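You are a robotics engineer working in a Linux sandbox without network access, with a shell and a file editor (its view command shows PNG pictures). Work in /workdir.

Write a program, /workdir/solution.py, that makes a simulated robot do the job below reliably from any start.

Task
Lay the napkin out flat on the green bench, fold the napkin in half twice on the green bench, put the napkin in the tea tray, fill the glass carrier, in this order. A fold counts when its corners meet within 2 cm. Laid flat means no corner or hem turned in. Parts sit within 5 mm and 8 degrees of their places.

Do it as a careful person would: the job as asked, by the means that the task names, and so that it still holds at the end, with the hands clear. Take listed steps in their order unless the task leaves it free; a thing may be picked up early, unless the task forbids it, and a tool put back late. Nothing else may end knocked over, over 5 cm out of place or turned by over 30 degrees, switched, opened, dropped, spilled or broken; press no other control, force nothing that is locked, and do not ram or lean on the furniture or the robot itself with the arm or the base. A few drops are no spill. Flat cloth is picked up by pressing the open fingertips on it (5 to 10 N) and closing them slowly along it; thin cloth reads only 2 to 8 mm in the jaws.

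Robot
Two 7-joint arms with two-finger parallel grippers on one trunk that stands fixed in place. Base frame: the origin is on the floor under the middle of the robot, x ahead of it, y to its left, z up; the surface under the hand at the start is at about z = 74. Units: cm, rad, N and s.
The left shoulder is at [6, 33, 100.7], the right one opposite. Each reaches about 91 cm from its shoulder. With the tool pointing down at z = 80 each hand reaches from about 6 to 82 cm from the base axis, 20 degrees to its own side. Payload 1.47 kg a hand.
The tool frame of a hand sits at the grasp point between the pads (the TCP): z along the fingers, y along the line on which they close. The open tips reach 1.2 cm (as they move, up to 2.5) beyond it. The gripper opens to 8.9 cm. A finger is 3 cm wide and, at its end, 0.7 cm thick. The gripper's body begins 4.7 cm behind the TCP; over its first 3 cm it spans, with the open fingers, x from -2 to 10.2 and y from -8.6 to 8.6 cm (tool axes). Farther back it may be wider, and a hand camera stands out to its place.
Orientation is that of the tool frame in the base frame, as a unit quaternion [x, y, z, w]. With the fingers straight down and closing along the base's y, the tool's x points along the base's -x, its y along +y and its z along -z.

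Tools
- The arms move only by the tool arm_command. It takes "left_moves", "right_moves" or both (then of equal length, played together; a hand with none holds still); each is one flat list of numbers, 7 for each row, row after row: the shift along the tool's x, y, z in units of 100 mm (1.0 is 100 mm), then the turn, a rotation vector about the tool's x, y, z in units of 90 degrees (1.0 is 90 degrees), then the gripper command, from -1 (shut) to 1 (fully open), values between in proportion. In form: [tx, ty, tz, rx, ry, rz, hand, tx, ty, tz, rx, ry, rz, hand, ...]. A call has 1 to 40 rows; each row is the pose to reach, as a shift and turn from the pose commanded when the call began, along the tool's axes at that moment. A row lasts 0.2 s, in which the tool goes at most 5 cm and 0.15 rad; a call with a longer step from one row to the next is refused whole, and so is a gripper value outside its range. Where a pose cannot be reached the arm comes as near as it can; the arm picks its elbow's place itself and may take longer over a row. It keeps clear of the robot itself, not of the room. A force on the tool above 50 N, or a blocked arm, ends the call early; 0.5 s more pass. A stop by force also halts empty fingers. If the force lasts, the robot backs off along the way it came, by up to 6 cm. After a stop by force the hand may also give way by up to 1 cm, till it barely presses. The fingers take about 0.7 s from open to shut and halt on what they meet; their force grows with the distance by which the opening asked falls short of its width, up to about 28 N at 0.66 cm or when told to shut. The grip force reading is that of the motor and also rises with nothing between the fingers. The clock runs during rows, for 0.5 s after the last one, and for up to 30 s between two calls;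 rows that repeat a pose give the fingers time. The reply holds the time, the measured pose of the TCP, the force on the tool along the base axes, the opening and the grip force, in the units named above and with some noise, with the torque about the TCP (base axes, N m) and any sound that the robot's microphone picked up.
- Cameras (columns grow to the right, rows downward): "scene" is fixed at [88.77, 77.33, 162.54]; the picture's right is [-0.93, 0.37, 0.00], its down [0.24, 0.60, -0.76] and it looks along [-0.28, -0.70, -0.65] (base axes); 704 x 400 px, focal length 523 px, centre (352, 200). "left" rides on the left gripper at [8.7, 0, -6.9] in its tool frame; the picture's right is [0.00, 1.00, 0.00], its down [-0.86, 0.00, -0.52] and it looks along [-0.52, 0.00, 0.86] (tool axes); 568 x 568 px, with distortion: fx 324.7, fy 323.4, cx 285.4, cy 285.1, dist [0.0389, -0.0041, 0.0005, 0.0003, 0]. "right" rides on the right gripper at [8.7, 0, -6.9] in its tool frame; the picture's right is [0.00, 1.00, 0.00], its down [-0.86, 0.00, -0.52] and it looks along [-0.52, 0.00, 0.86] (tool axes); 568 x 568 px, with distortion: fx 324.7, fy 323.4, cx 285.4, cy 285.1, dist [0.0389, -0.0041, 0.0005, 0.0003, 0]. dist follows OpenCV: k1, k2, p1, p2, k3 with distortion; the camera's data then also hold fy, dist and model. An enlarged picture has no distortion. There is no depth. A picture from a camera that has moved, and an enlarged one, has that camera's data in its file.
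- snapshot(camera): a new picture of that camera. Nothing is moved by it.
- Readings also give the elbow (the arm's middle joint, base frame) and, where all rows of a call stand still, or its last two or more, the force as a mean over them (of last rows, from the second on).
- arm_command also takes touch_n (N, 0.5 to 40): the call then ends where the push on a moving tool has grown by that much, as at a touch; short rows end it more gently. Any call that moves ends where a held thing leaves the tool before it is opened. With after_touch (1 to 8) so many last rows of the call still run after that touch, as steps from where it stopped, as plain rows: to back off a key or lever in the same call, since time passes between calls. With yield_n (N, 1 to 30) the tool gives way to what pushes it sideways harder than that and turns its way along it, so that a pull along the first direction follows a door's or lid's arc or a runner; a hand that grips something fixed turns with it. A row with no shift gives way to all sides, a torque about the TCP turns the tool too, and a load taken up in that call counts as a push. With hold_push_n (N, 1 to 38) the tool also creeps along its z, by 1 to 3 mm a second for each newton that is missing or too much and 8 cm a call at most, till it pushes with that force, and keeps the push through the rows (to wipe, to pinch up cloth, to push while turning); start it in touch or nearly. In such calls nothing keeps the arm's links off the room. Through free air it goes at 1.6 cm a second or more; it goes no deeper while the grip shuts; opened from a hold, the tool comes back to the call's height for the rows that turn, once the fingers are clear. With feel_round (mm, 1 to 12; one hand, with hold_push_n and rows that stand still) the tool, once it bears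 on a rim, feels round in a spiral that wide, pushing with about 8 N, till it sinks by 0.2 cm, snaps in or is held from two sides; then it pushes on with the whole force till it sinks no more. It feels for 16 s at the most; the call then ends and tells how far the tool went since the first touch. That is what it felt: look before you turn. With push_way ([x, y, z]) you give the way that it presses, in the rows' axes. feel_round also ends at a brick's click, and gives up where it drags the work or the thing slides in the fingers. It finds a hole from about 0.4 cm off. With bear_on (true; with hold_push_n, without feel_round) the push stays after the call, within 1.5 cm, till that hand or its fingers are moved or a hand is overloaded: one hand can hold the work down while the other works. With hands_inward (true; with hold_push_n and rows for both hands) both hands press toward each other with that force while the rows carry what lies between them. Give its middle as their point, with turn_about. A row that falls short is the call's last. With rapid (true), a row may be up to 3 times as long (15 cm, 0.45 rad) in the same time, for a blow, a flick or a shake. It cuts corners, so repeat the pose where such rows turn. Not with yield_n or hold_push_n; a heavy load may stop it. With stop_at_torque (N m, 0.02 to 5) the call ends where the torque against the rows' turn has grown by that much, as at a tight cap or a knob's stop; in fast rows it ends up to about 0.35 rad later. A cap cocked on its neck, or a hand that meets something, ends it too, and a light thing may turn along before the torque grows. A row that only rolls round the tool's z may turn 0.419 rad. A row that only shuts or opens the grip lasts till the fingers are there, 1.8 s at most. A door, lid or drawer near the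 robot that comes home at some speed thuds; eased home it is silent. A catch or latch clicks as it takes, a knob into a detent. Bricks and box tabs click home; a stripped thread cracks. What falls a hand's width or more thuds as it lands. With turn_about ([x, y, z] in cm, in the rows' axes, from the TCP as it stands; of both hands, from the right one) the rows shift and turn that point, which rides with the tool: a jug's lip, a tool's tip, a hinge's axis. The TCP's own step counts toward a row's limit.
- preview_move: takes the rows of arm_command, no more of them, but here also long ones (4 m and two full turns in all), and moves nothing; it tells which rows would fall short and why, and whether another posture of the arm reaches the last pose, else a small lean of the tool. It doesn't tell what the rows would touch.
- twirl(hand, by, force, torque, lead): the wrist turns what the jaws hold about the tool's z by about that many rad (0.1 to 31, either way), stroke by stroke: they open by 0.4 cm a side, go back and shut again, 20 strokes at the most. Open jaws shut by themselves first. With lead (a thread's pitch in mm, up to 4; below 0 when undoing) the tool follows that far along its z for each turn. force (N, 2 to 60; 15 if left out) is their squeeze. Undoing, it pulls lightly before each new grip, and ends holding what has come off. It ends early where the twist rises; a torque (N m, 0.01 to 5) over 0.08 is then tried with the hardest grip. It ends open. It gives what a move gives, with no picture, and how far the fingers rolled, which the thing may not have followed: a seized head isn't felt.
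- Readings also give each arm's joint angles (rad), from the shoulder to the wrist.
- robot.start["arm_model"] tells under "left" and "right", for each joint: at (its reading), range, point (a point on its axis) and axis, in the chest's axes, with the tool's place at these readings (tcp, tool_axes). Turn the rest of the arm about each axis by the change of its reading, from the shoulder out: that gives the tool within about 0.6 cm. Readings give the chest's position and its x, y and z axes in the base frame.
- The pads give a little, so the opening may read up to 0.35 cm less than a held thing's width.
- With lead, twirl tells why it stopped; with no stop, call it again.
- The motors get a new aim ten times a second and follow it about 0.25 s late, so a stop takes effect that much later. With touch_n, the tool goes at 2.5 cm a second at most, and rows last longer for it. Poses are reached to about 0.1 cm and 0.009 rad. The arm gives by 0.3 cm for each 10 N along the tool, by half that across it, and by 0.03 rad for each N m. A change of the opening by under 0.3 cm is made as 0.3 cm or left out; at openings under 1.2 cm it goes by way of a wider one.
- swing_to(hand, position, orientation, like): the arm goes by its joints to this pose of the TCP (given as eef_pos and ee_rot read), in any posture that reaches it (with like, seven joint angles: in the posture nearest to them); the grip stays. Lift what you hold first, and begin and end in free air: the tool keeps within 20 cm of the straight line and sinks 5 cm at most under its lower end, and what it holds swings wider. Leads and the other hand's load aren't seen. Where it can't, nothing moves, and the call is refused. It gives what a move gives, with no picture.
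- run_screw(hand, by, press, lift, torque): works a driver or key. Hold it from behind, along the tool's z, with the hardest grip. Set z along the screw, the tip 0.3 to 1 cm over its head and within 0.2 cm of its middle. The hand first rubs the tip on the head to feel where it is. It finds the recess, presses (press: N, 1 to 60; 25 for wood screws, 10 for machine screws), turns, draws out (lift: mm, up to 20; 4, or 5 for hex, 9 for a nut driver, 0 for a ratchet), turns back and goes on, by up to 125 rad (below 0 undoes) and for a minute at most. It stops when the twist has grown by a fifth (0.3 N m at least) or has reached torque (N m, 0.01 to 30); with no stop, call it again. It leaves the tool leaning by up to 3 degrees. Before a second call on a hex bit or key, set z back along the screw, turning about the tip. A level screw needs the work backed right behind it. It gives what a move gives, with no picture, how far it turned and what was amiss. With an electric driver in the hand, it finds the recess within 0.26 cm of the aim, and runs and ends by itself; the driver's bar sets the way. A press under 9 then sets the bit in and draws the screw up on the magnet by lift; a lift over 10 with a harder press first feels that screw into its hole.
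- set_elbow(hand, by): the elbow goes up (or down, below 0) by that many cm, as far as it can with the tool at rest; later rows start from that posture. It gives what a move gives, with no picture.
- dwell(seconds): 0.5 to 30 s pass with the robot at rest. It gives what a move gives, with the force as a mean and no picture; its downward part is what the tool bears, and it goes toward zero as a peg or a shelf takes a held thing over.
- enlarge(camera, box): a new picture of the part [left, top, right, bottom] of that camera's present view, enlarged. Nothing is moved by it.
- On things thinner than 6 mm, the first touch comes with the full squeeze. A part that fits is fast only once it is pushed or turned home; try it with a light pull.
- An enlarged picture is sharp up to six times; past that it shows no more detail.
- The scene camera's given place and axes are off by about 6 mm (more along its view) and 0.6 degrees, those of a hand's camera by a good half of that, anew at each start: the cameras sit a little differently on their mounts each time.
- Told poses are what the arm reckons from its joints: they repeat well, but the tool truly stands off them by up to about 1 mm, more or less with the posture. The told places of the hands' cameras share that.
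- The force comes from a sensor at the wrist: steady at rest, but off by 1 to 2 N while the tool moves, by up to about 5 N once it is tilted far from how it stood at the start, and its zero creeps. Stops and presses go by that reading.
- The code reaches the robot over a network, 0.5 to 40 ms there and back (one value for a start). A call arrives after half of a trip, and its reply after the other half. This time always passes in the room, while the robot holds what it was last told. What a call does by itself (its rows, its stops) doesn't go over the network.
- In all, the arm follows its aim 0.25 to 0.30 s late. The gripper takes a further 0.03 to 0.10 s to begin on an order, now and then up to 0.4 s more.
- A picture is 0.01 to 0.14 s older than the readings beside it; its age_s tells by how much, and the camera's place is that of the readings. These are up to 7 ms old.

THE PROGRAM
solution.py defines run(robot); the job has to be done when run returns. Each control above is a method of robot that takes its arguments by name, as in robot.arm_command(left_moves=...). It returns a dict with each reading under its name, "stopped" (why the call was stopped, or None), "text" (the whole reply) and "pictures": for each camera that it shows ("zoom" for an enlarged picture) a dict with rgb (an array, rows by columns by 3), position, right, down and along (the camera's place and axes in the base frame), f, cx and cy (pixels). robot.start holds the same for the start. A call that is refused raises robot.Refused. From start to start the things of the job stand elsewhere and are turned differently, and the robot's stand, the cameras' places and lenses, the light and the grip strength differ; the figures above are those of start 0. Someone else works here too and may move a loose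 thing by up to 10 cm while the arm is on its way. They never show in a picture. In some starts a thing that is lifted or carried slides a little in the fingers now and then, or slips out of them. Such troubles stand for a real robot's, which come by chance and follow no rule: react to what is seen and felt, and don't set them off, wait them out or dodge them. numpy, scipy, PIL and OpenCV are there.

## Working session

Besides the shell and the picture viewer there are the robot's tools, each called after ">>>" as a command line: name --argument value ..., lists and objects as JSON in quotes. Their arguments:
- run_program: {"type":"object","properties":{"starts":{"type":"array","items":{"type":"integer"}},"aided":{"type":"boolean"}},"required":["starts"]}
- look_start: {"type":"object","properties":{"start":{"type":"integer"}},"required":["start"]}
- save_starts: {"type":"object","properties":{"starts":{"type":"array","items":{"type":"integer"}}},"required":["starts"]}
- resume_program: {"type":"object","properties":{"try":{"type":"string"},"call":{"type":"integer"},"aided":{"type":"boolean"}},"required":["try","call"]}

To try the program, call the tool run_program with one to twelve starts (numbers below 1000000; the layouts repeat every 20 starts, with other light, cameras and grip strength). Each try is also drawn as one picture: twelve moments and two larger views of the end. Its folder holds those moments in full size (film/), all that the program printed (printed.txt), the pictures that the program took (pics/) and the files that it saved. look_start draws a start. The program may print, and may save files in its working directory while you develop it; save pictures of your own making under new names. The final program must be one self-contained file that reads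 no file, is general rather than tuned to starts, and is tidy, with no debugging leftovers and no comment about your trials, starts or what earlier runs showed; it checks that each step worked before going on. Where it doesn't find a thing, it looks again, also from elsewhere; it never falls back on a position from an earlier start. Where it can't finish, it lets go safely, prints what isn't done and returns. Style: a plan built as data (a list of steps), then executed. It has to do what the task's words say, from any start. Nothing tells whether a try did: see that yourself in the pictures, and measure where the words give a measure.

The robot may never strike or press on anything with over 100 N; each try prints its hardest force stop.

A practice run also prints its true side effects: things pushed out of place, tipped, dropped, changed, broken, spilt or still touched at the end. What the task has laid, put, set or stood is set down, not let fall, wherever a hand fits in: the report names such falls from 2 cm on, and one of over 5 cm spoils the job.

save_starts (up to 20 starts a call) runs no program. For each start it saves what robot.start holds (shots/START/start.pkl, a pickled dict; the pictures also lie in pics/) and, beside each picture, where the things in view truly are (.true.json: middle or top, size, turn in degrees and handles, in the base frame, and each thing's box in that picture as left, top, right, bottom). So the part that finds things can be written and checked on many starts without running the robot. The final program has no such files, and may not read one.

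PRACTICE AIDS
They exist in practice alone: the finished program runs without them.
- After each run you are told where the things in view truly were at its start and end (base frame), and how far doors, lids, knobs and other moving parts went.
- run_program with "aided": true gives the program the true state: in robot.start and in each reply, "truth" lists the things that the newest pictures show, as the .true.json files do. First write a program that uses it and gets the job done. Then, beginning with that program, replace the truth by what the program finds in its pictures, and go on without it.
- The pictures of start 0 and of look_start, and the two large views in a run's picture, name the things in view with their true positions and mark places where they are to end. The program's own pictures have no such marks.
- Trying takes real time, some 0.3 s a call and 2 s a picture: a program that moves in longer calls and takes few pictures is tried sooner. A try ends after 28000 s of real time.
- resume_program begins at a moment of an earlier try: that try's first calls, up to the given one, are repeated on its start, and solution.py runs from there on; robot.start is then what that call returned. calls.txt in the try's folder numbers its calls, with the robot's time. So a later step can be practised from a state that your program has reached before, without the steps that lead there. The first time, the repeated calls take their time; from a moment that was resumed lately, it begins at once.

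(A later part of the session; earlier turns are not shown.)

View /workdir/start0/pics/000_scene.png

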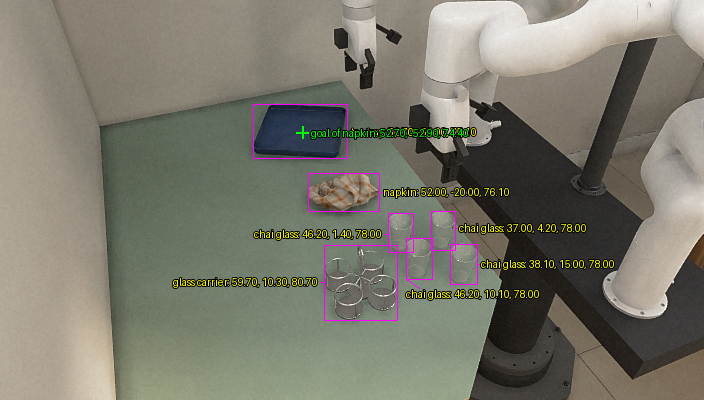

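```bash
cd /workdir; cp -r parts parts_v15; wc -l parts/*; cat parts/p9_fold.py
```

```text
    90 parts/p1_geometry.py
    90 parts/p2_view.py
   247 parts/p3_cloth.py
   160 parts/p4_things.py
   341 parts/p5_arms.py
   190 parts/p6_bench.py
   205 parts/p7_pinch.py
   365 parts/p8_napkin.py
   230 parts/p9_fold.py
   173 parts/pa_glasses.py
    64 parts/pb_plan.py
  2155 total
# ---------------------------------------------------------------- folding the napkin and moving it
RUN = 23.0                          # length of the drag that lays a fold down
FOLD_PINCH, GATHER = 3.6, 6.8       # openings of the jaws for the first fold and for the second
LEAD = (0.25, 0.1)                  # how far beyond the middle line the fingers take the napkin for them
TOP_LAYER = {1: (16.4, NAPKIN), 2: (16.3, 16.3)}    # its size after one fold and after two


def are_workable(poses):
    return all(within_reach(*entry) for entry in poses.items()) and gap_between(poses) > 2.0


class Folder:
    """Folds the napkin by lifting it at its middle line and drawing it down with both halves trailing."""

    def __init__(self, arms, bench, spreader):
        self.arms, self.bench, self.spreader, self.fingers = arms, bench, spreader, spreader.fingers
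        self.folds = 0              # how many it has; 0 also while it is lifted
        self.ahead = None           # heading from the first fold to the hems
        self.margins = None         # those of the weave at the far left corner, which stays on top
        self.seen = []              # the newest views of the folded napkin
        self.tops = []              # and those that show a smooth top layer, each with its weave

    def take(self, holds, pinch, least, most):
        """Pinch pleats, and smooth them away again if one is too thin or too thick. True if they are held."""
        if not self.fingers.approach(holds):
            raise Failure("the hands did not get over the napkin")
        if len(pinch(holds)) == len(holds) and all(least < self.arms.width(hand) < most for hand in holds):
            return True
        trace("   AGAIN", [self.arms.width(h) for h in holds])  # DBG
        self.fingers.smooth(holds)
        self.arms.withdraw()
        return False

    def carry(self, *stops, **options):
        if self.arms.move(*stops, **options) or not all(self.arms.holds(hand) for hand in HANDS if hand in stops[0]):
            raise Failure("the napkin slipped from the fingers or caught on something")

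    def drape_poses(self, holds, middle, way, height, trail=0.0):
        """The poses of two hands that hold a fold across a way, with its middle at a place and height."""
        left, right = (holds[hand].pose.tip[:2] for hand in HANDS)
        turn = wrap(way - 90 - heading(left - right), 180)
        half = norm(left - right) / 2 * unit(heading(left - right) + turn)
        return {hand: tips_pose(hand, middle + SIDE[hand] * half, height, hold.pose.yaw + turn, 0.0,
                                turned(hold.pose.lean, turn) - trail * hold.trail * unit(way))
                for hand, hold in holds.items()}

    def runway(self, holds, wish, way, width):
        """The place nearest to a wish at which a drag along a way can end, with room for cloth and hands."""
        posts, pleat = self.bench.posts(), holds["left"].pleat
        axes, best = unit(way + np.array([0, 90])), (np.inf, None)
        for shift in sorted(itertools.product(np.arange(-8, 9), np.arange(-3, 3.1, 0.5)), key=norm):
            end = wish + shift @ axes
            local = np.abs((posts[:, :2] - end) @ axes.T + ((RUN - pleat) / 2, 0)) - ((RUN + pleat) / 2 + 1, width / 2)
            room = (norm(np.maximum(local, 0)) + np.minimum(local.max(1), 0) - posts[:, 2]).min()
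            cost = 0.2 * norm(shift) + max(0.0, 1.0 - room)
            if cost >= best[0]:
                continue
            low = [self.drape_poses(holds, end + ahead * unit(way), way, 0.4) for ahead in (-4, 0, pleat + 0.5)]
            room = min(clearance(pose.but(grip=3.0), posts) for stop in low for pose in stop.values())
            low.append(self.drape_poses(holds, end, way, 0.4, 1))
            room = min(room, *(clearance(pose, posts) for pose in low[-1].values()))
            cost += 4 * max(0.0, 0.9 - room)
            high = self.drape_poses(holds, end - RUN * unit(way), way, NAPKIN / 2 - pleat + 3)
            if cost < best[0] and room > 0.2 and all(map(are_workable, low + [high])):
                best = (cost, end)
        trace("   runway", best, wish)  # DBG
        return best[1]

    def drape(self, holds, end, way):
        """Let the napkin hang from its pleats, then draw it down toward end, flat enough to sweep the hems back."""
        arms, pleat = self.arms, holds["left"].pleat
        left, right = (holds[hand].pose.tip[:2] for hand in HANDS)
        hang, folds, self.folds = NAPKIN / 2 - pleat, self.folds, 0
        swing = wrap(heading(left - right) + 90 - way, 180)
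        self.carry(*(self.drape_poses(holds, between((left + right) / 2, end - RUN * unit(way), share),
                                      way + (1 - share) * swing, height)
                     for share, height in ((0, 7), (0.4, hang), (1, hang + 3))), step=3.5)
        arms.reading = arms.robot.dwell(seconds=1.0)
        trace_gaps("   hung way %.0f" % way)  # DBG
        self.carry(*(self.drape_poses(holds, end - rest * unit(way), way, height, trail) for rest, height, trail
                     in ((RUN - 1, hang + 1.2, 0), (12, hang - 2.3, 0), (2, 1.6, 1), (0, 0.4, 1))), step=2.0)
        trace_gaps("   landed")  # DBG
        self.lay_over(self.drape_poses(holds, end, way, 0.4), way, pleat)
        self.folds, self.bench.napkin = folds + 1, end - (NAPKIN / 4 - pleat) * unit(way)

    def lay_over(self, poses, way, pleat):
        """Open the jaws a little, push the standing pleats over forward and press them down."""
        def shifted(ahead, up):
            return {hand: tips_pose(hand, pose.tip[:2] + ahead * unit(way), 0.35 + up, pose.yaw, 3.0, pose.lean)
                    for hand, pose in poses.items()}

        ajar = {hand: self.arms.pose(hand).but(grip=1.6).over(0.3) for hand in HANDS}
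        self.arms.move({**ajar, "rows": 3}, shifted(0, 0.1), shifted(0.5, 0.6 * pleat),
                       shifted(1.5 + 0.6 * pleat, 0.45 * pleat), shifted(1.5 + 0.7 * pleat, 0.1), step=0.9)
        self.arms.move(shifted(1.5 + 0.7 * pleat, 5.0))
        self.arms.withdraw()

    def fold_once(self):
        for inside in (2.5, 3.3, 2.9, 3.7, 4.5):
            weaves = [cloth.weave for cloth in self.bench.see_both_ways(44, BENCH + 0.2) if cloth.weave]
            trace("   weaves", [(len(w.found), w.margins, w.at((0, 0))) for w in weaves])  # DBG
            if not weaves:
                raise Failure("the napkin does not lie smooth")
            self.margins, (centre, self.ahead) = weaves[0].margins, self.bench.free_spot()
            holds = {}
            for hand in HANDS:
                points = [(ahead + LEAD[0], SIDE[hand] * (NAPKIN / 2 - inside)) for ahead in (-3, 0, 3)]
                near, middle, far = np.mean([weave.at(points) for weave in weaves], 0)
                holds[hand] = self.fingers.pressing(hand, middle, heading(far - near) + 180 - 90 * SIDE[hand],
                                                    FOLD_PINCH, play=0.0)
            if None not in holds.values():
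                end = self.runway(holds, centre - 14 * unit(self.ahead), self.ahead + 180, NAPKIN)
                if end is not None and self.take(holds, self.fingers.pinch, 0.175, 0.5):
                    return self.drape(holds, end, self.ahead + 180)
        raise Failure("the fingers got no even hold on the napkin's middle")

    def fold_again(self):
        for at_fold, at_hems in ((2.4, 1.8), (2.9, 1.3), (2.0, 2.3), (2.4, 1.8)):
            if not self.tops:
                raise Failure("the folded napkin does not lie smooth")
            outline = np.vstack(self.outlines())
            beside = outline[np.abs(outline[:, 1] + NAPKIN / 2) < 4, 0]
            fold, hems = np.median(beside[beside < -8]), min(0.0, np.median(beside[beside > -8]))
            lines = {"left": (fold + at_fold, LEAD[1] + 0.2), "right": (hems - at_hems, LEAD[1])}
            lines = {hand: self.top_at([(ahead, lead - NAPKIN / 2 + aside) for aside in (-3.4, 0, 3.4)])
                     for hand, (ahead, lead) in lines.items()}
            trace("   sides", fold, hems, [(l[1], heading(l[2] - l[0])) for l in lines.values()])  # DBG
            holds, end = self.second_holds(lines)
            if self.take(holds, self.fingers.gather, 0.225, 0.5):
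                return self.drape(holds, end, self.ahead - 90)
            self.look()
        raise Failure("the fingers got no even hold on the folded napkin")

    def second_holds(self, lines):
        """Holds with the jaws closing along these lines, the left hand leant under the right; and the drag's end."""
        for lean in (28, 31, 34):
            holds = {hand: self.fingers.pressing(hand, middle, heading(left - right) - 90 * SIDE[hand], GATHER,
                                                 [lean * (hand == "left")], 0)
                     for hand, (right, middle, left) in lines.items()}
            if None not in holds.values() and are_workable({hand: hold.pose for hand, hold in holds.items()}):
                middle, way = np.mean([hold.pose.tip[:2] for hold in holds.values()], 0), self.ahead - 90
                holds["right"].trail = 45.0
                end = self.runway(holds, middle + 7 * unit(way), way, NAPKIN / 2 + 2)
                if end is not None:
                    return holds, end
        raise Failure("there is no room for the second fold")

    def frame(self, way):
        return [np.mean(values, 0) for values in zip(*(cloth.frame(way) for cloth in self.seen))]

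    def shift(self, goal, square_to):
        """Gather the folded napkin beside its fold, draw it down at a goal and smooth it there."""
        arms, floor = self.arms, self.bench.surface(goal) - BENCH
        middle, turn, size = self.frame(self.ahead - 90)
        offset = (size[0] / 2 - 1.6 - OPEN / 2) * unit(turn) + 2.0 * unit(turn + 90)
        hold = self.fingers.pressing("right", middle + offset, turn - 90, OPEN, play=0.0)
        self.folds = 0
        if hold is None:
            raise Failure("there is no room to take the folded napkin")
        hold.way = turn     # the finger nearer to the corners stays where it is, so that they stay together
        if not self.take({"right": hold}, self.fingers.gather, 0.1, OPEN):
            raise Failure("the fingers got no hold on the folded napkin")
        swing = wrap(square_to - turn, 90)
        start, way = arms.pose("right"), turn + swing
        end = goal + turned(offset, swing) - (hold.pleat - 1) * unit(way)

        def at(ahead, height):
            return {"right": tips_pose("right", end + ahead * unit(way), floor + height, hold.pose.yaw + swing)}

        self.carry(*({"right": start.but(xy=start.xy - back * unit(turn)).over(height)}
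                     for back, height in ((2, 4), (4, 10.5))), step=2.0)
        trace_gaps("   up")  # DBG
        # The tray's rim sweeps the hanging corners back, and the step back at the end turns the fold forward.
        descent = ((-18, 10), (-13, 7.5), (-9, 6.5), (-3.5, 4.9)) if floor else ((-9, 10), (-3.5, 5.6))
        self.carry(at(*descent[0]), step=3.0)
        self.carry(*(at(*stop) for stop in descent[1:]), at(1, 2.2), at(0, 0.7), step=1.2)
        trace_gaps("   landed %s" % arms.force("right"))  # DBG
        self.fingers.smooth({"right": hold})
        self.folds, self.ahead, self.bench.napkin = 2, way + 90, goal

    def put_in_tray(self):
        self.shift(self.bench.tray[:2], self.bench.tray[2])

    def look(self):
        """Look at the folded napkin and read the weave of its top layer."""
        z = self.bench.surface(self.bench.napkin) + 0.3 + 0.1 * self.folds
        view = (43, z) if self.folds == 1 else (32, z, 4 * unit(self.ahead + 45))
        self.seen = self.bench.see_both_ways(*view)
        self.ahead = self.frame(self.ahead)[1]
        self.tops = [(cloth, weave) for cloth in self.seen
                     if (weave := cloth.top_layer(self.ahead, self.margins, np.array(TOP_LAYER[self.folds])))]
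        dump_views("strip" if self.folds == 1 else "stack" if z < BENCH + 0.7 else "tray", self.seen, self.ahead + 90 + 90 * self.folds, self.margins)  # DBG
        trace_fold("fold%d" % self.folds if z < BENCH + 0.7 else "tray", self.seen[0], self.ahead + 90 + 90 * self.folds)  # DBG

    def top_at(self, points):
        """The places of points of the top layer, given from its far left corner."""
        return np.mean([weave.at(points) for _, weave in self.tops], 0)

    def outlines(self):
        """The outline in each view, as points given in the same way."""
        return [weave.local(cloth.outline) for cloth, weave in self.tops]

    def lay_out(self):
        """Lay the napkin out flat, after opening it if it is folded."""
        if self.folds == 2 and self.bench.surface(self.bench.napkin) > BENCH:
            self.shift(*self.bench.free_spot())
            self.look()
        folds, self.folds = self.folds, 0
        if folds == 2:
            self.open_stack()
        elif folds == 1 and self.tops:
            self.open_strip()
        self.spreader.lay_flat()

    def open_strip(self):
        left, right = self.top_at([(0, 0), (0, -NAPKIN)])
        self.spreader.unfold(self.seen[0], Tip(left, (self.ahead + 180, self.ahead + 270), match=1.0, shared=1),
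                             Tip(right, (self.ahead + 90, self.ahead + 180), match=1.0, shared=0))

    def open_stack(self):
        middle, turn, _ = self.frame(self.ahead)
        axes, outer = unit(turn + np.array([0, 90])), self.seen[0].ends_of_side(turn)[1]
        top = self.top_at((0, 0)) if self.tops else None
        if top is None or norm(top - outer) > 3:
            top = outer - (0.8, 1.2) @ axes
        upper, other = (Tip(xy, (turn + 180, turn + 270), match=1.0, shared=0)
                        for xy in (top, outer - (0.8, 0.8) @ axes))
        self.spreader.unfold(self.seen[0], upper, other, middle - 11 * axes[1])
```

```bash
cd /workdir; cat parts/p7_pinch.py; cat parts/pb_plan.py; cat dev/x23.py
```

```text
# ---------------------------------------------------------------- pinching cloth
PINCH = 3.2                         # opening of the jaws for a pinch at a corner: a wider pleat turns the hem in
SPREAD = 0.6                        # the jaws open this much wider to draw the pleat flat again
ALONG, INSIDE = 2.2, 1.6            # the middle of that pinch: along one hem, and in from it
LEANS = sorted(range(-42, 43, 7), key=abs)


@dataclass(eq=False)
class Hold:
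    """How a hand takes the napkin: its pose with the open fingertips on the cloth."""
    pose: Pose
    cost: float = 0.0
    tip: Tip = None
    way: float = None       # heading of the finger that moves; None if both close on the middle
    trail: float = 0.0      # how far the fingers lean back along the cloth as they lay it down

    @property
    def pleat(self):
        return self.pose.grip / 2

    def outward(self, pose):
        """The way in which the moving finger opens when the hand is at a pose."""
        return np.zeros(2) if self.way is None else unit(self.way + pose.yaw - self.pose.yaw)

    def with_jaws(self, pose, grip):
        """A pose with the jaws opened or shut."""
        return pose.but(xy=pose.xy + self.outward(pose) * (grip - pose.grip) / 2, grip=grip)

    def raking(self, pose, grip):
        """A pose with the jaws opened or shut and the fingertips as high as before."""
        return self.with_jaws(pose, grip).raised(tip_length(grip) - tip_length(pose.grip))

    def carried_to(self, pose):
        """The hold after the shut hand has carried it to a pose."""
        turn, pose = pose.yaw - self.pose.yaw, self.with_jaws(pose, self.pose.grip)
        tip = replace(self.tip, xy=pose.tip[:2] + turned(self.tip.xy - self.pose.tip[:2], turn),
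                      hems=tuple(hem + turn for hem in self.tip.hems))
        return Hold(pose, 0.0, tip, self.way + turn)


class Fingers:
    """Pinches pleats in the napkin, and lets them go again."""

    def __init__(self, arms, bench):
        self.arms, self.bench = arms, bench

    def pressing(self, hand, xy, yaw, grip, leans=LEANS, play=2.0):
        """The most upright hold, if any, with both fingertips on the bench or in the tray and room for the hand."""
        posts, holds, tray = self.bench.posts(), [], self.bench.tray
        fingers = xy + np.linspace(-0.5, 0.5, 5)[:, None] * (grip + 1.4) * unit(yaw + 90)
        outside = square_distance(fingers, tray[:2], tray[2], TRAY_HALF)
        if outside.min() < 0 and outside.max() > -1:
            return None
        yaw = bearing(hand, xy) + (yaw - bearing(hand, xy)) % 360
        for lean in leans:
            pose = Pose(0, 0, 0, yaw, *(lean * unit(yaw)), grip).over(0, self.bench.surface(xy)).tip_at(xy)
            ends = [pose.but(xy=pose.xy + side * play * unit(yaw + 90)) for side in (1, -1)]
            if len(holds) < 3 and all(within_reach(hand, end) for end in ends + [pose.over(6)]):
                room = min(clearance(pose, posts), distance_from(posts, arm_points(hand, pose)) - 4.5)
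                holds.append(Hold(pose, abs(lean) / 20 + 2 * max(0.0, 1.0 - room) if room > 0.25 else np.inf))
        best = min(holds, key=lambda hold: hold.cost, default=None)
        return best if best and np.isfinite(best.cost) else None

    def options(self, hand, tip):
        """The ways for a hand to pinch a tip, with the jaws closing along one of its hems."""
        holds, wider = [], 0.0 if tip.is_corner or tip.missing is not None else 1.3
        for side, turn in itertools.product((0, 1), (90, 270)):
            hem = tip.hems[side]
            xy = tip.xy + (ALONG + 0.8 * wider) * unit(hem) + INSIDE * unit(hem + 90 - 180 * side)
            hold = self.pressing(hand, xy, hem + 180 + turn, PINCH + wider)
            if hold:
                cost = hold.cost + abs(hold.pose.yaw - 150) / 400 + 2 * tip.cramped[side]
                holds.append(Hold(hold.pose, cost, tip, hem + 180))
        return holds

    def aim(self, hand, hold):
        """The hold corrected by a close look, or None if the cloth is no longer there."""
        if hold.tip.shared is not None:     # the outline may be that of a lower layer
            return hold
        cloth = Cloth(Map(self.arms.look(hand), hold.tip.xy, 12, BENCH + 0.2, cell=0.06))
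        trace_cloth(cloth, "aim", [hold.tip.xy, hold.pose.tip[:2]])  # DBG
        if not cloth.found:
            return None
        tips = [tip for tip in cloth.tips() if tip.is_corner
                and norm(tip.xy - hold.tip.xy) < (2.5 if tip.match > 0.9 else 1.2)]
        places = np.array([tip.xy for tip in tips]) if tips else cloth.outline
        shift = places[norm(places - hold.tip.xy).argmin()] - hold.tip.xy
        trace("   aim", hand, shift, [round(t.match, 2) for t in tips])  # DBG
        if norm(shift) > 2.5:
            return None
        if not tips:        # an edge that stands off the bench shows aside
            shift = shift * (0.0 if hold.tip.is_corner else 0.5)
        aimed = replace(hold, tip=replace(hold.tip, xy=hold.tip.xy + shift),
                        pose=hold.pose.but(xy=hold.pose.xy + shift))
        return aimed if clearance(aimed.pose, self.bench.posts()) > 0.15 else hold

    def approach(self, holds):
        """Bring the hands over their holds."""
        return self.arms.travel({hand: hold.pose.over(5.5) for hand, hold in holds.items()})

    def touch_down(self, poses, thickness=0.05):
        """Set the fingertips on the cloth. Returns the poses that the hands then have, or None."""
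        if self.arms.move({hand: pose.raised(1.4) for hand, pose in poses.items()},
                          {**{hand: pose.raised(thickness) for hand, pose in poses.items()}, "step": 0.5}):
            return None
        return {hand: self.arms.pose(hand) for hand in poses}

    def pinch(self, holds):
        """Press the fingertips on the cloth, close them and lift a little. Returns the holds that took."""
        arms, down = self.arms, self.touch_down({hand: hold.pose for hand, hold in holds.items()})
        if down:
            shut = {hand: holds[hand].with_jaws(pose, 0.0) for hand, pose in down.items()}
            arms.move({**down, "rows": 3}, {**shut, "rows": 4}, hold_push_n=7)
        arms.move({hand: arms.pose(hand).raised(2.5) for hand in holds}, step=1.5)
        trace("   lifted", [arms.width(h) for h in holds])  # DBG
        return self.still_held(holds, 0.1)

    def gather(self, holds):
        """Pinch several layers at once. The jaws shut off the bench, or they would squeeze the lowest one out."""
        arms, down = self.arms, self.touch_down({hand: hold.pose for hand, hold in holds.items()}, 0.25)
        if down:
            arms.move(*({hand: holds[hand].raking(pose, between(pose.grip, 1.8, share)) for hand, pose in down.items()}
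                        for share in (0, 0, 0, 0.15, 0.3, 0.45, 0.6, 0.8, 1, 1)), hold_push_n=9)
            trace_gaps("   gathered %s" % [(arms.width(h), arms.force(h)[2]) for h in holds])  # DBG
            arms.move({hand: arms.pose(hand).raised(0.5 + 0.03 * arms.force(hand)[2]) for hand in holds})
            arms.move({hand: arms.pose(hand).but(grip=0.0).over(0.4, self.bench.surface(hold.pose.tip[:2]))
                       for hand, hold in holds.items()})
            trace_gaps("   shut %s" % [arms.width(h) for h in holds])  # DBG
        return self.still_held(holds)

    def still_held(self, holds, least=0.07):
        """The holds that are firm. The other hands open, lest a thread of the cloth goes along with them."""
        arms = self.arms
        weak = {hand: arms.pose(hand).but(grip=2.0) for hand in holds
                if arms.grip[hand] == 0 and arms.width(hand) <= least}
        if weak:
            arms.move({**weak, "rows": 2})
        return {hand: hold for hand, hold in holds.items() if arms.holds(hand)}

    def iron(self, holds, pull=0.0):
        """Press the pleats on the bench and open the fingers on them, which draws them flat; then pull."""
        arms = self.arms
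        arms.move({hand: arms.pose(hand).over(0.1, self.bench.surface(arms.pose(hand).tip[:2])) for hand in holds},
                  step=0.8)
        down = {hand: arms.pose(hand) for hand in holds}
        spread = {hand: hold.with_jaws(down[hand], hold.pose.grip + SPREAD).but(z=down[hand].z - 0.25)
                  for hand, hold in holds.items()}
        pulled = {hand: pose.but(xy=pose.xy + pull * holds[hand].outward(pose)) for hand, pose in spread.items()}
        arms.move({**down, "rows": 2}, {**spread, "rows": 4}, {**pulled, "step": 0.9}, hold_push_n=4)
        trace("   ironed", [(arms.pose(h).z, arms.force(h)) for h in holds])  # DBG
        arms.move({hand: arms.pose(hand).over(5) for hand in holds}, step=2.0)

    def smooth(self, holds):
        """Open the jaws with the fingertips bearing lightly on the cloth, which draws wide pleats flat."""
        arms, shut = self.arms, {hand: self.arms.pose(hand) for hand in holds}

        def opened(share, height):
            return {hand: holds[hand].with_jaws(pose, share * holds[hand].pose.grip)
                    .over(height - 0.15, self.bench.surface(pose.tip[:2])) for hand, pose in shut.items()}

        arms.move(*({**opened(share, height), "rows": 2, "step": 1.5}
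                    for share, height in ((0, 0.4), (0.25, 0.1), (0.5, 0), (0.75, 0), (1, 0), (1, 0))))
        trace("   ironed", [(arms.force(h), arms.pose(h).z) for h in holds])  # DBG
        arms.move({hand: arms.pose(hand).raised(5) for hand in holds}, step=2.0)

    def wipe(self, hand, hold):
        """Hold the cloth down with one finger and wipe along it with the other, till the jaws are open."""
        arms, start = self.arms, hold.raking(hold.pose, 1.3)
        if arms.travel({hand: start.over(4)}):
            down = self.touch_down({hand: start})
            if down:
                grips = np.interp(range(13), (2, 11), (start.grip, hold.pose.grip))
                arms.move(*({hand: hold.raking(down[hand], grip)} for grip in grips), hold_push_n=6)
            arms.move({hand: arms.pose(hand).raised(3)}, step=1.5)

    def stroke(self, strokes, push=4.0):
        """Press shut fingers on the cloth and slide it, each hand from one place to another."""
        poses = {}
        for hand, (start, end) in strokes.items():
            holds = [self.pressing(hand, start, yaw, 0.0) for yaw in range(0, 360, 30)]
            holds = [hold for hold in holds if hold and clearance(hold.pose.tip_at(end), self.bench.posts()) > 0.25]
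            if holds:
                poses[hand] = min(holds, key=lambda hold: hold.cost + abs(hold.pose.yaw - 150) / 100).pose
        trace("   stroke", {h: (strokes[h][1] - strokes[h][0], p.numbers[3:6]) for h, p in poses.items()})  # DBG
        arms = self.arms
        if poses and arms.travel({hand: pose.over(4) for hand, pose in poses.items()}):
            down = self.touch_down(poses)
            if down:
                arms.move({**down, "rows": 3}, {**{hand: pose.tip_at(strokes[hand][1]) for hand, pose in down.items()},
                                                "step": 0.8}, hold_push_n=push)
                trace("   stroked", [arms.force(h) for h in poses])  # DBG
            arms.move({hand: arms.pose(hand).raised(3) for hand in poses}, step=1.5)

    def give_up(self):
        """Lower whatever cloth is still held as far as there is room, and let it go."""
        arms, low = self.arms, {}
        for hand in filter(arms.holds, HANDS):
            pose, posts = arms.pose(hand), self.bench.posts()
            low[hand] = next((pose.over(height) for height in (1, 3, 6, 10, 15)
                              if clearance(pose.over(height).but(grip=3), posts) > 1), pose)
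        if low:
            arms.move(low, step=3.0)
        self.still_held(dict.fromkeys(HANDS), least=OPEN)


# ---------------------------------------------------------------- the plan
@dataclass
class Step:
    """A part of the job. Its check returns what is amiss, if anything."""
    name: str
    act: object
    check: object = None
    back_to: str = None     # the step to begin again with when it goes wrong; by default itself
    tries: int = 3
    undo: object = None     # what is done first if its check finds something amiss


def make_plan(spreader, folder, loader):
    room = "make room for the napkin"
    return [Step(room, loader.make_room),
            Step("lay the napkin out flat", spreader.lay_flat, None, room),
            Step("fold the napkin in half", folder.fold_once, folder.check_strip, room, 10, folder.open_strip),
            Step("fold the napkin in half again", folder.fold_again, folder.check_stack, room, 10, folder.open_stack),
            Step("put the napkin in the tray", folder.put_in_tray, folder.check_stack, room, 6, folder.open_stack),
            *(Step(f"stand glass {number} in the carrier", loader.load_glass) for number in (1, 2, 3, 4))]


def execute(plan, bench, let_go):
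    """Do the steps in order, going back where one fails. Returns what is not done."""
    names, amiss, index = [step.name for step in plan], {}, 0
    while index < len(plan):
        step = plan[index]
        try:
            if not bench.known:
                bench.survey()
            step.act()
            amiss[step.name], stuck = step.check and step.check(), False
            if amiss[step.name] and step.undo and step.tries > 1:
                step.undo()
        except (Failure, bench.arms.robot.Refused) as failure:
            amiss[step.name], stuck = str(failure), True
            let_go()
            bench.known &= not isinstance(failure, Moved)
        print(f"{step.name}: {amiss[step.name] or 'done'}")
        trace("STEP", step.name, ":", amiss[step.name])  # DBG
        step.tries -= bool(amiss[step.name])
        if DBG["t"] > EXP["until"] and index < 5: step.tries = 0  # DBG
        if amiss[step.name] and step.tries > 0:
            index = names.index(step.back_to or step.name)
        elif stuck:
            break
        else:
            index += 1
    return [name for name in names[:index] if amiss[name]] + names[index:]


def run(robot):
    arms = Arms(robot)
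    bench = Bench(arms)
    spreader, loader = Spreader(arms, bench), Loader(arms, bench)

    def let_go():
        loader.give_up()
        spreader.fingers.give_up()

    undone = execute(make_plan(spreader, Folder(arms, bench, spreader), loader), bench, let_go)
    for hand in HANDS:
        arms.park(hand)
    print("Not done: " + "; ".join(undone) if undone else "The job is done.")
def gap_now(n):
    C=own(); return np.sort(norm(C[:,None]-C)[np.triu_indices(4,1)])[n]
def probe(F,side,ds):
    arms,b=F.arms,F.bench
    if not F.tops: return
    def P(d): return np.array([-d*.7071,-d*.7071 if side==0 else -NAPKIN+d*.7071])
    way=heading(F.top_at(P(0))-F.top_at(P(4)))
    yaw=min((way+90)%180+np.array([0,180]),key=lambda y:abs(y-arms.pose('right').yaw)+1e3*(not 35<y-bearing('right',F.top_at(P(0)))<325))
    s=b.surface(b.napkin)-BENCH
    poses=[tips_pose('right',F.top_at(P(d))+0.7*unit(way),s+0.04*F.folds,yaw) for d in ds]
    ok=[clearance(p,b.posts())>0.2 for p in poses]; ds=[d for d,o in zip(ds,ok) if o]; poses=[d for d,o in zip(poses,ok) if o]
    if len(ds)<2: trace('   probe no room'); return
    if not arms.travel({'right':poses[0].raised(2)}): return
    arms.move({'right':poses[0].raised(1.5),'rows':4}); f0=arms.force('right')[2]; out=[]; L0=np.mean([w.local(own()[:,:2]) for c,w in F.tops],0)
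    for d,p in zip(ds,poses):
        arms.move({'right':arms.pose('right').but(z=p.z+1.0)},{'right':p.raised(1.0)},{'right':p.raised(0.4)},{'right':p,'step':0.2},{'right':p,'rows':3})
        out.append((d,'%d'%round(1000*(arms.pose('right').tip[2]-s-BENCH)),round(arms.force('right')[2]-f0,2)))
    arms.move({'right':arms.pose('right').raised(3)},step=1.5)
    L=np.mean([w.local(own()[:,:2]) for c,w in F.tops],0)
    trace('PROBE',F.folds,side,round(s,1),out,'before',L0.round(2).tolist(),'after',L.round(2).tolist(),'lean',norm(poses[0].lean).round())
def run(robot):
    global LEAD
    v=int(os.getcwd().split('start')[-1]); robot=Spy(robot); rnd=random.Random(v); EXP['until']=560
    arms=Arms(robot); bench=Bench(arms); S=Spreader(arms,bench); F=Folder(arms,bench,S); L=Loader(arms,bench); fails=0
    while fails<6 and DBG['t']<EXP['until']:
        try:
            if not bench.known: bench.survey()
            EXP.update(shift1=LEAD[0],shift2=LEAD[1]); trace('EXP',EXP)
            L.make_room(); F.lay_out(); trace('DONE lay_flat'); trace('FLAT',0,own().tolist())
            F.fold_once(); F.look()
            if v%3==0:
                for side in (0,1): probe(F,side,(4,1.4,0.7,-1.5))
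                F.look()
            if gap_now(1)>2.0 and DBG['t']<430: trace('UNFOLD strip'); continue
            F.fold_again(); F.look(); probe(F,0,(4,2.0,1.5,1.0,0.5,-2)); trace_gaps('   probed')
            if gap_now(5)<2.6:
                F.put_in_tray(); F.look(); probe(F,0,(4,2.0,1.5,1.0,0.5)); trace_gaps('   probed')
            if DBG['t']>EXP['until']-130: break
            trace('UNFOLD stack')
        except Failure as e:
            trace('FAIL',e); fails+=1; L.give_up(); S.fingers.give_up(); S.held={}
            if isinstance(e,Moved): bench.known=False
        except Exception as e:
            import traceback; trace('FAIL EXC',traceback.format_exc()); fails+=3; S.fingers.give_up(); S.held={}
```

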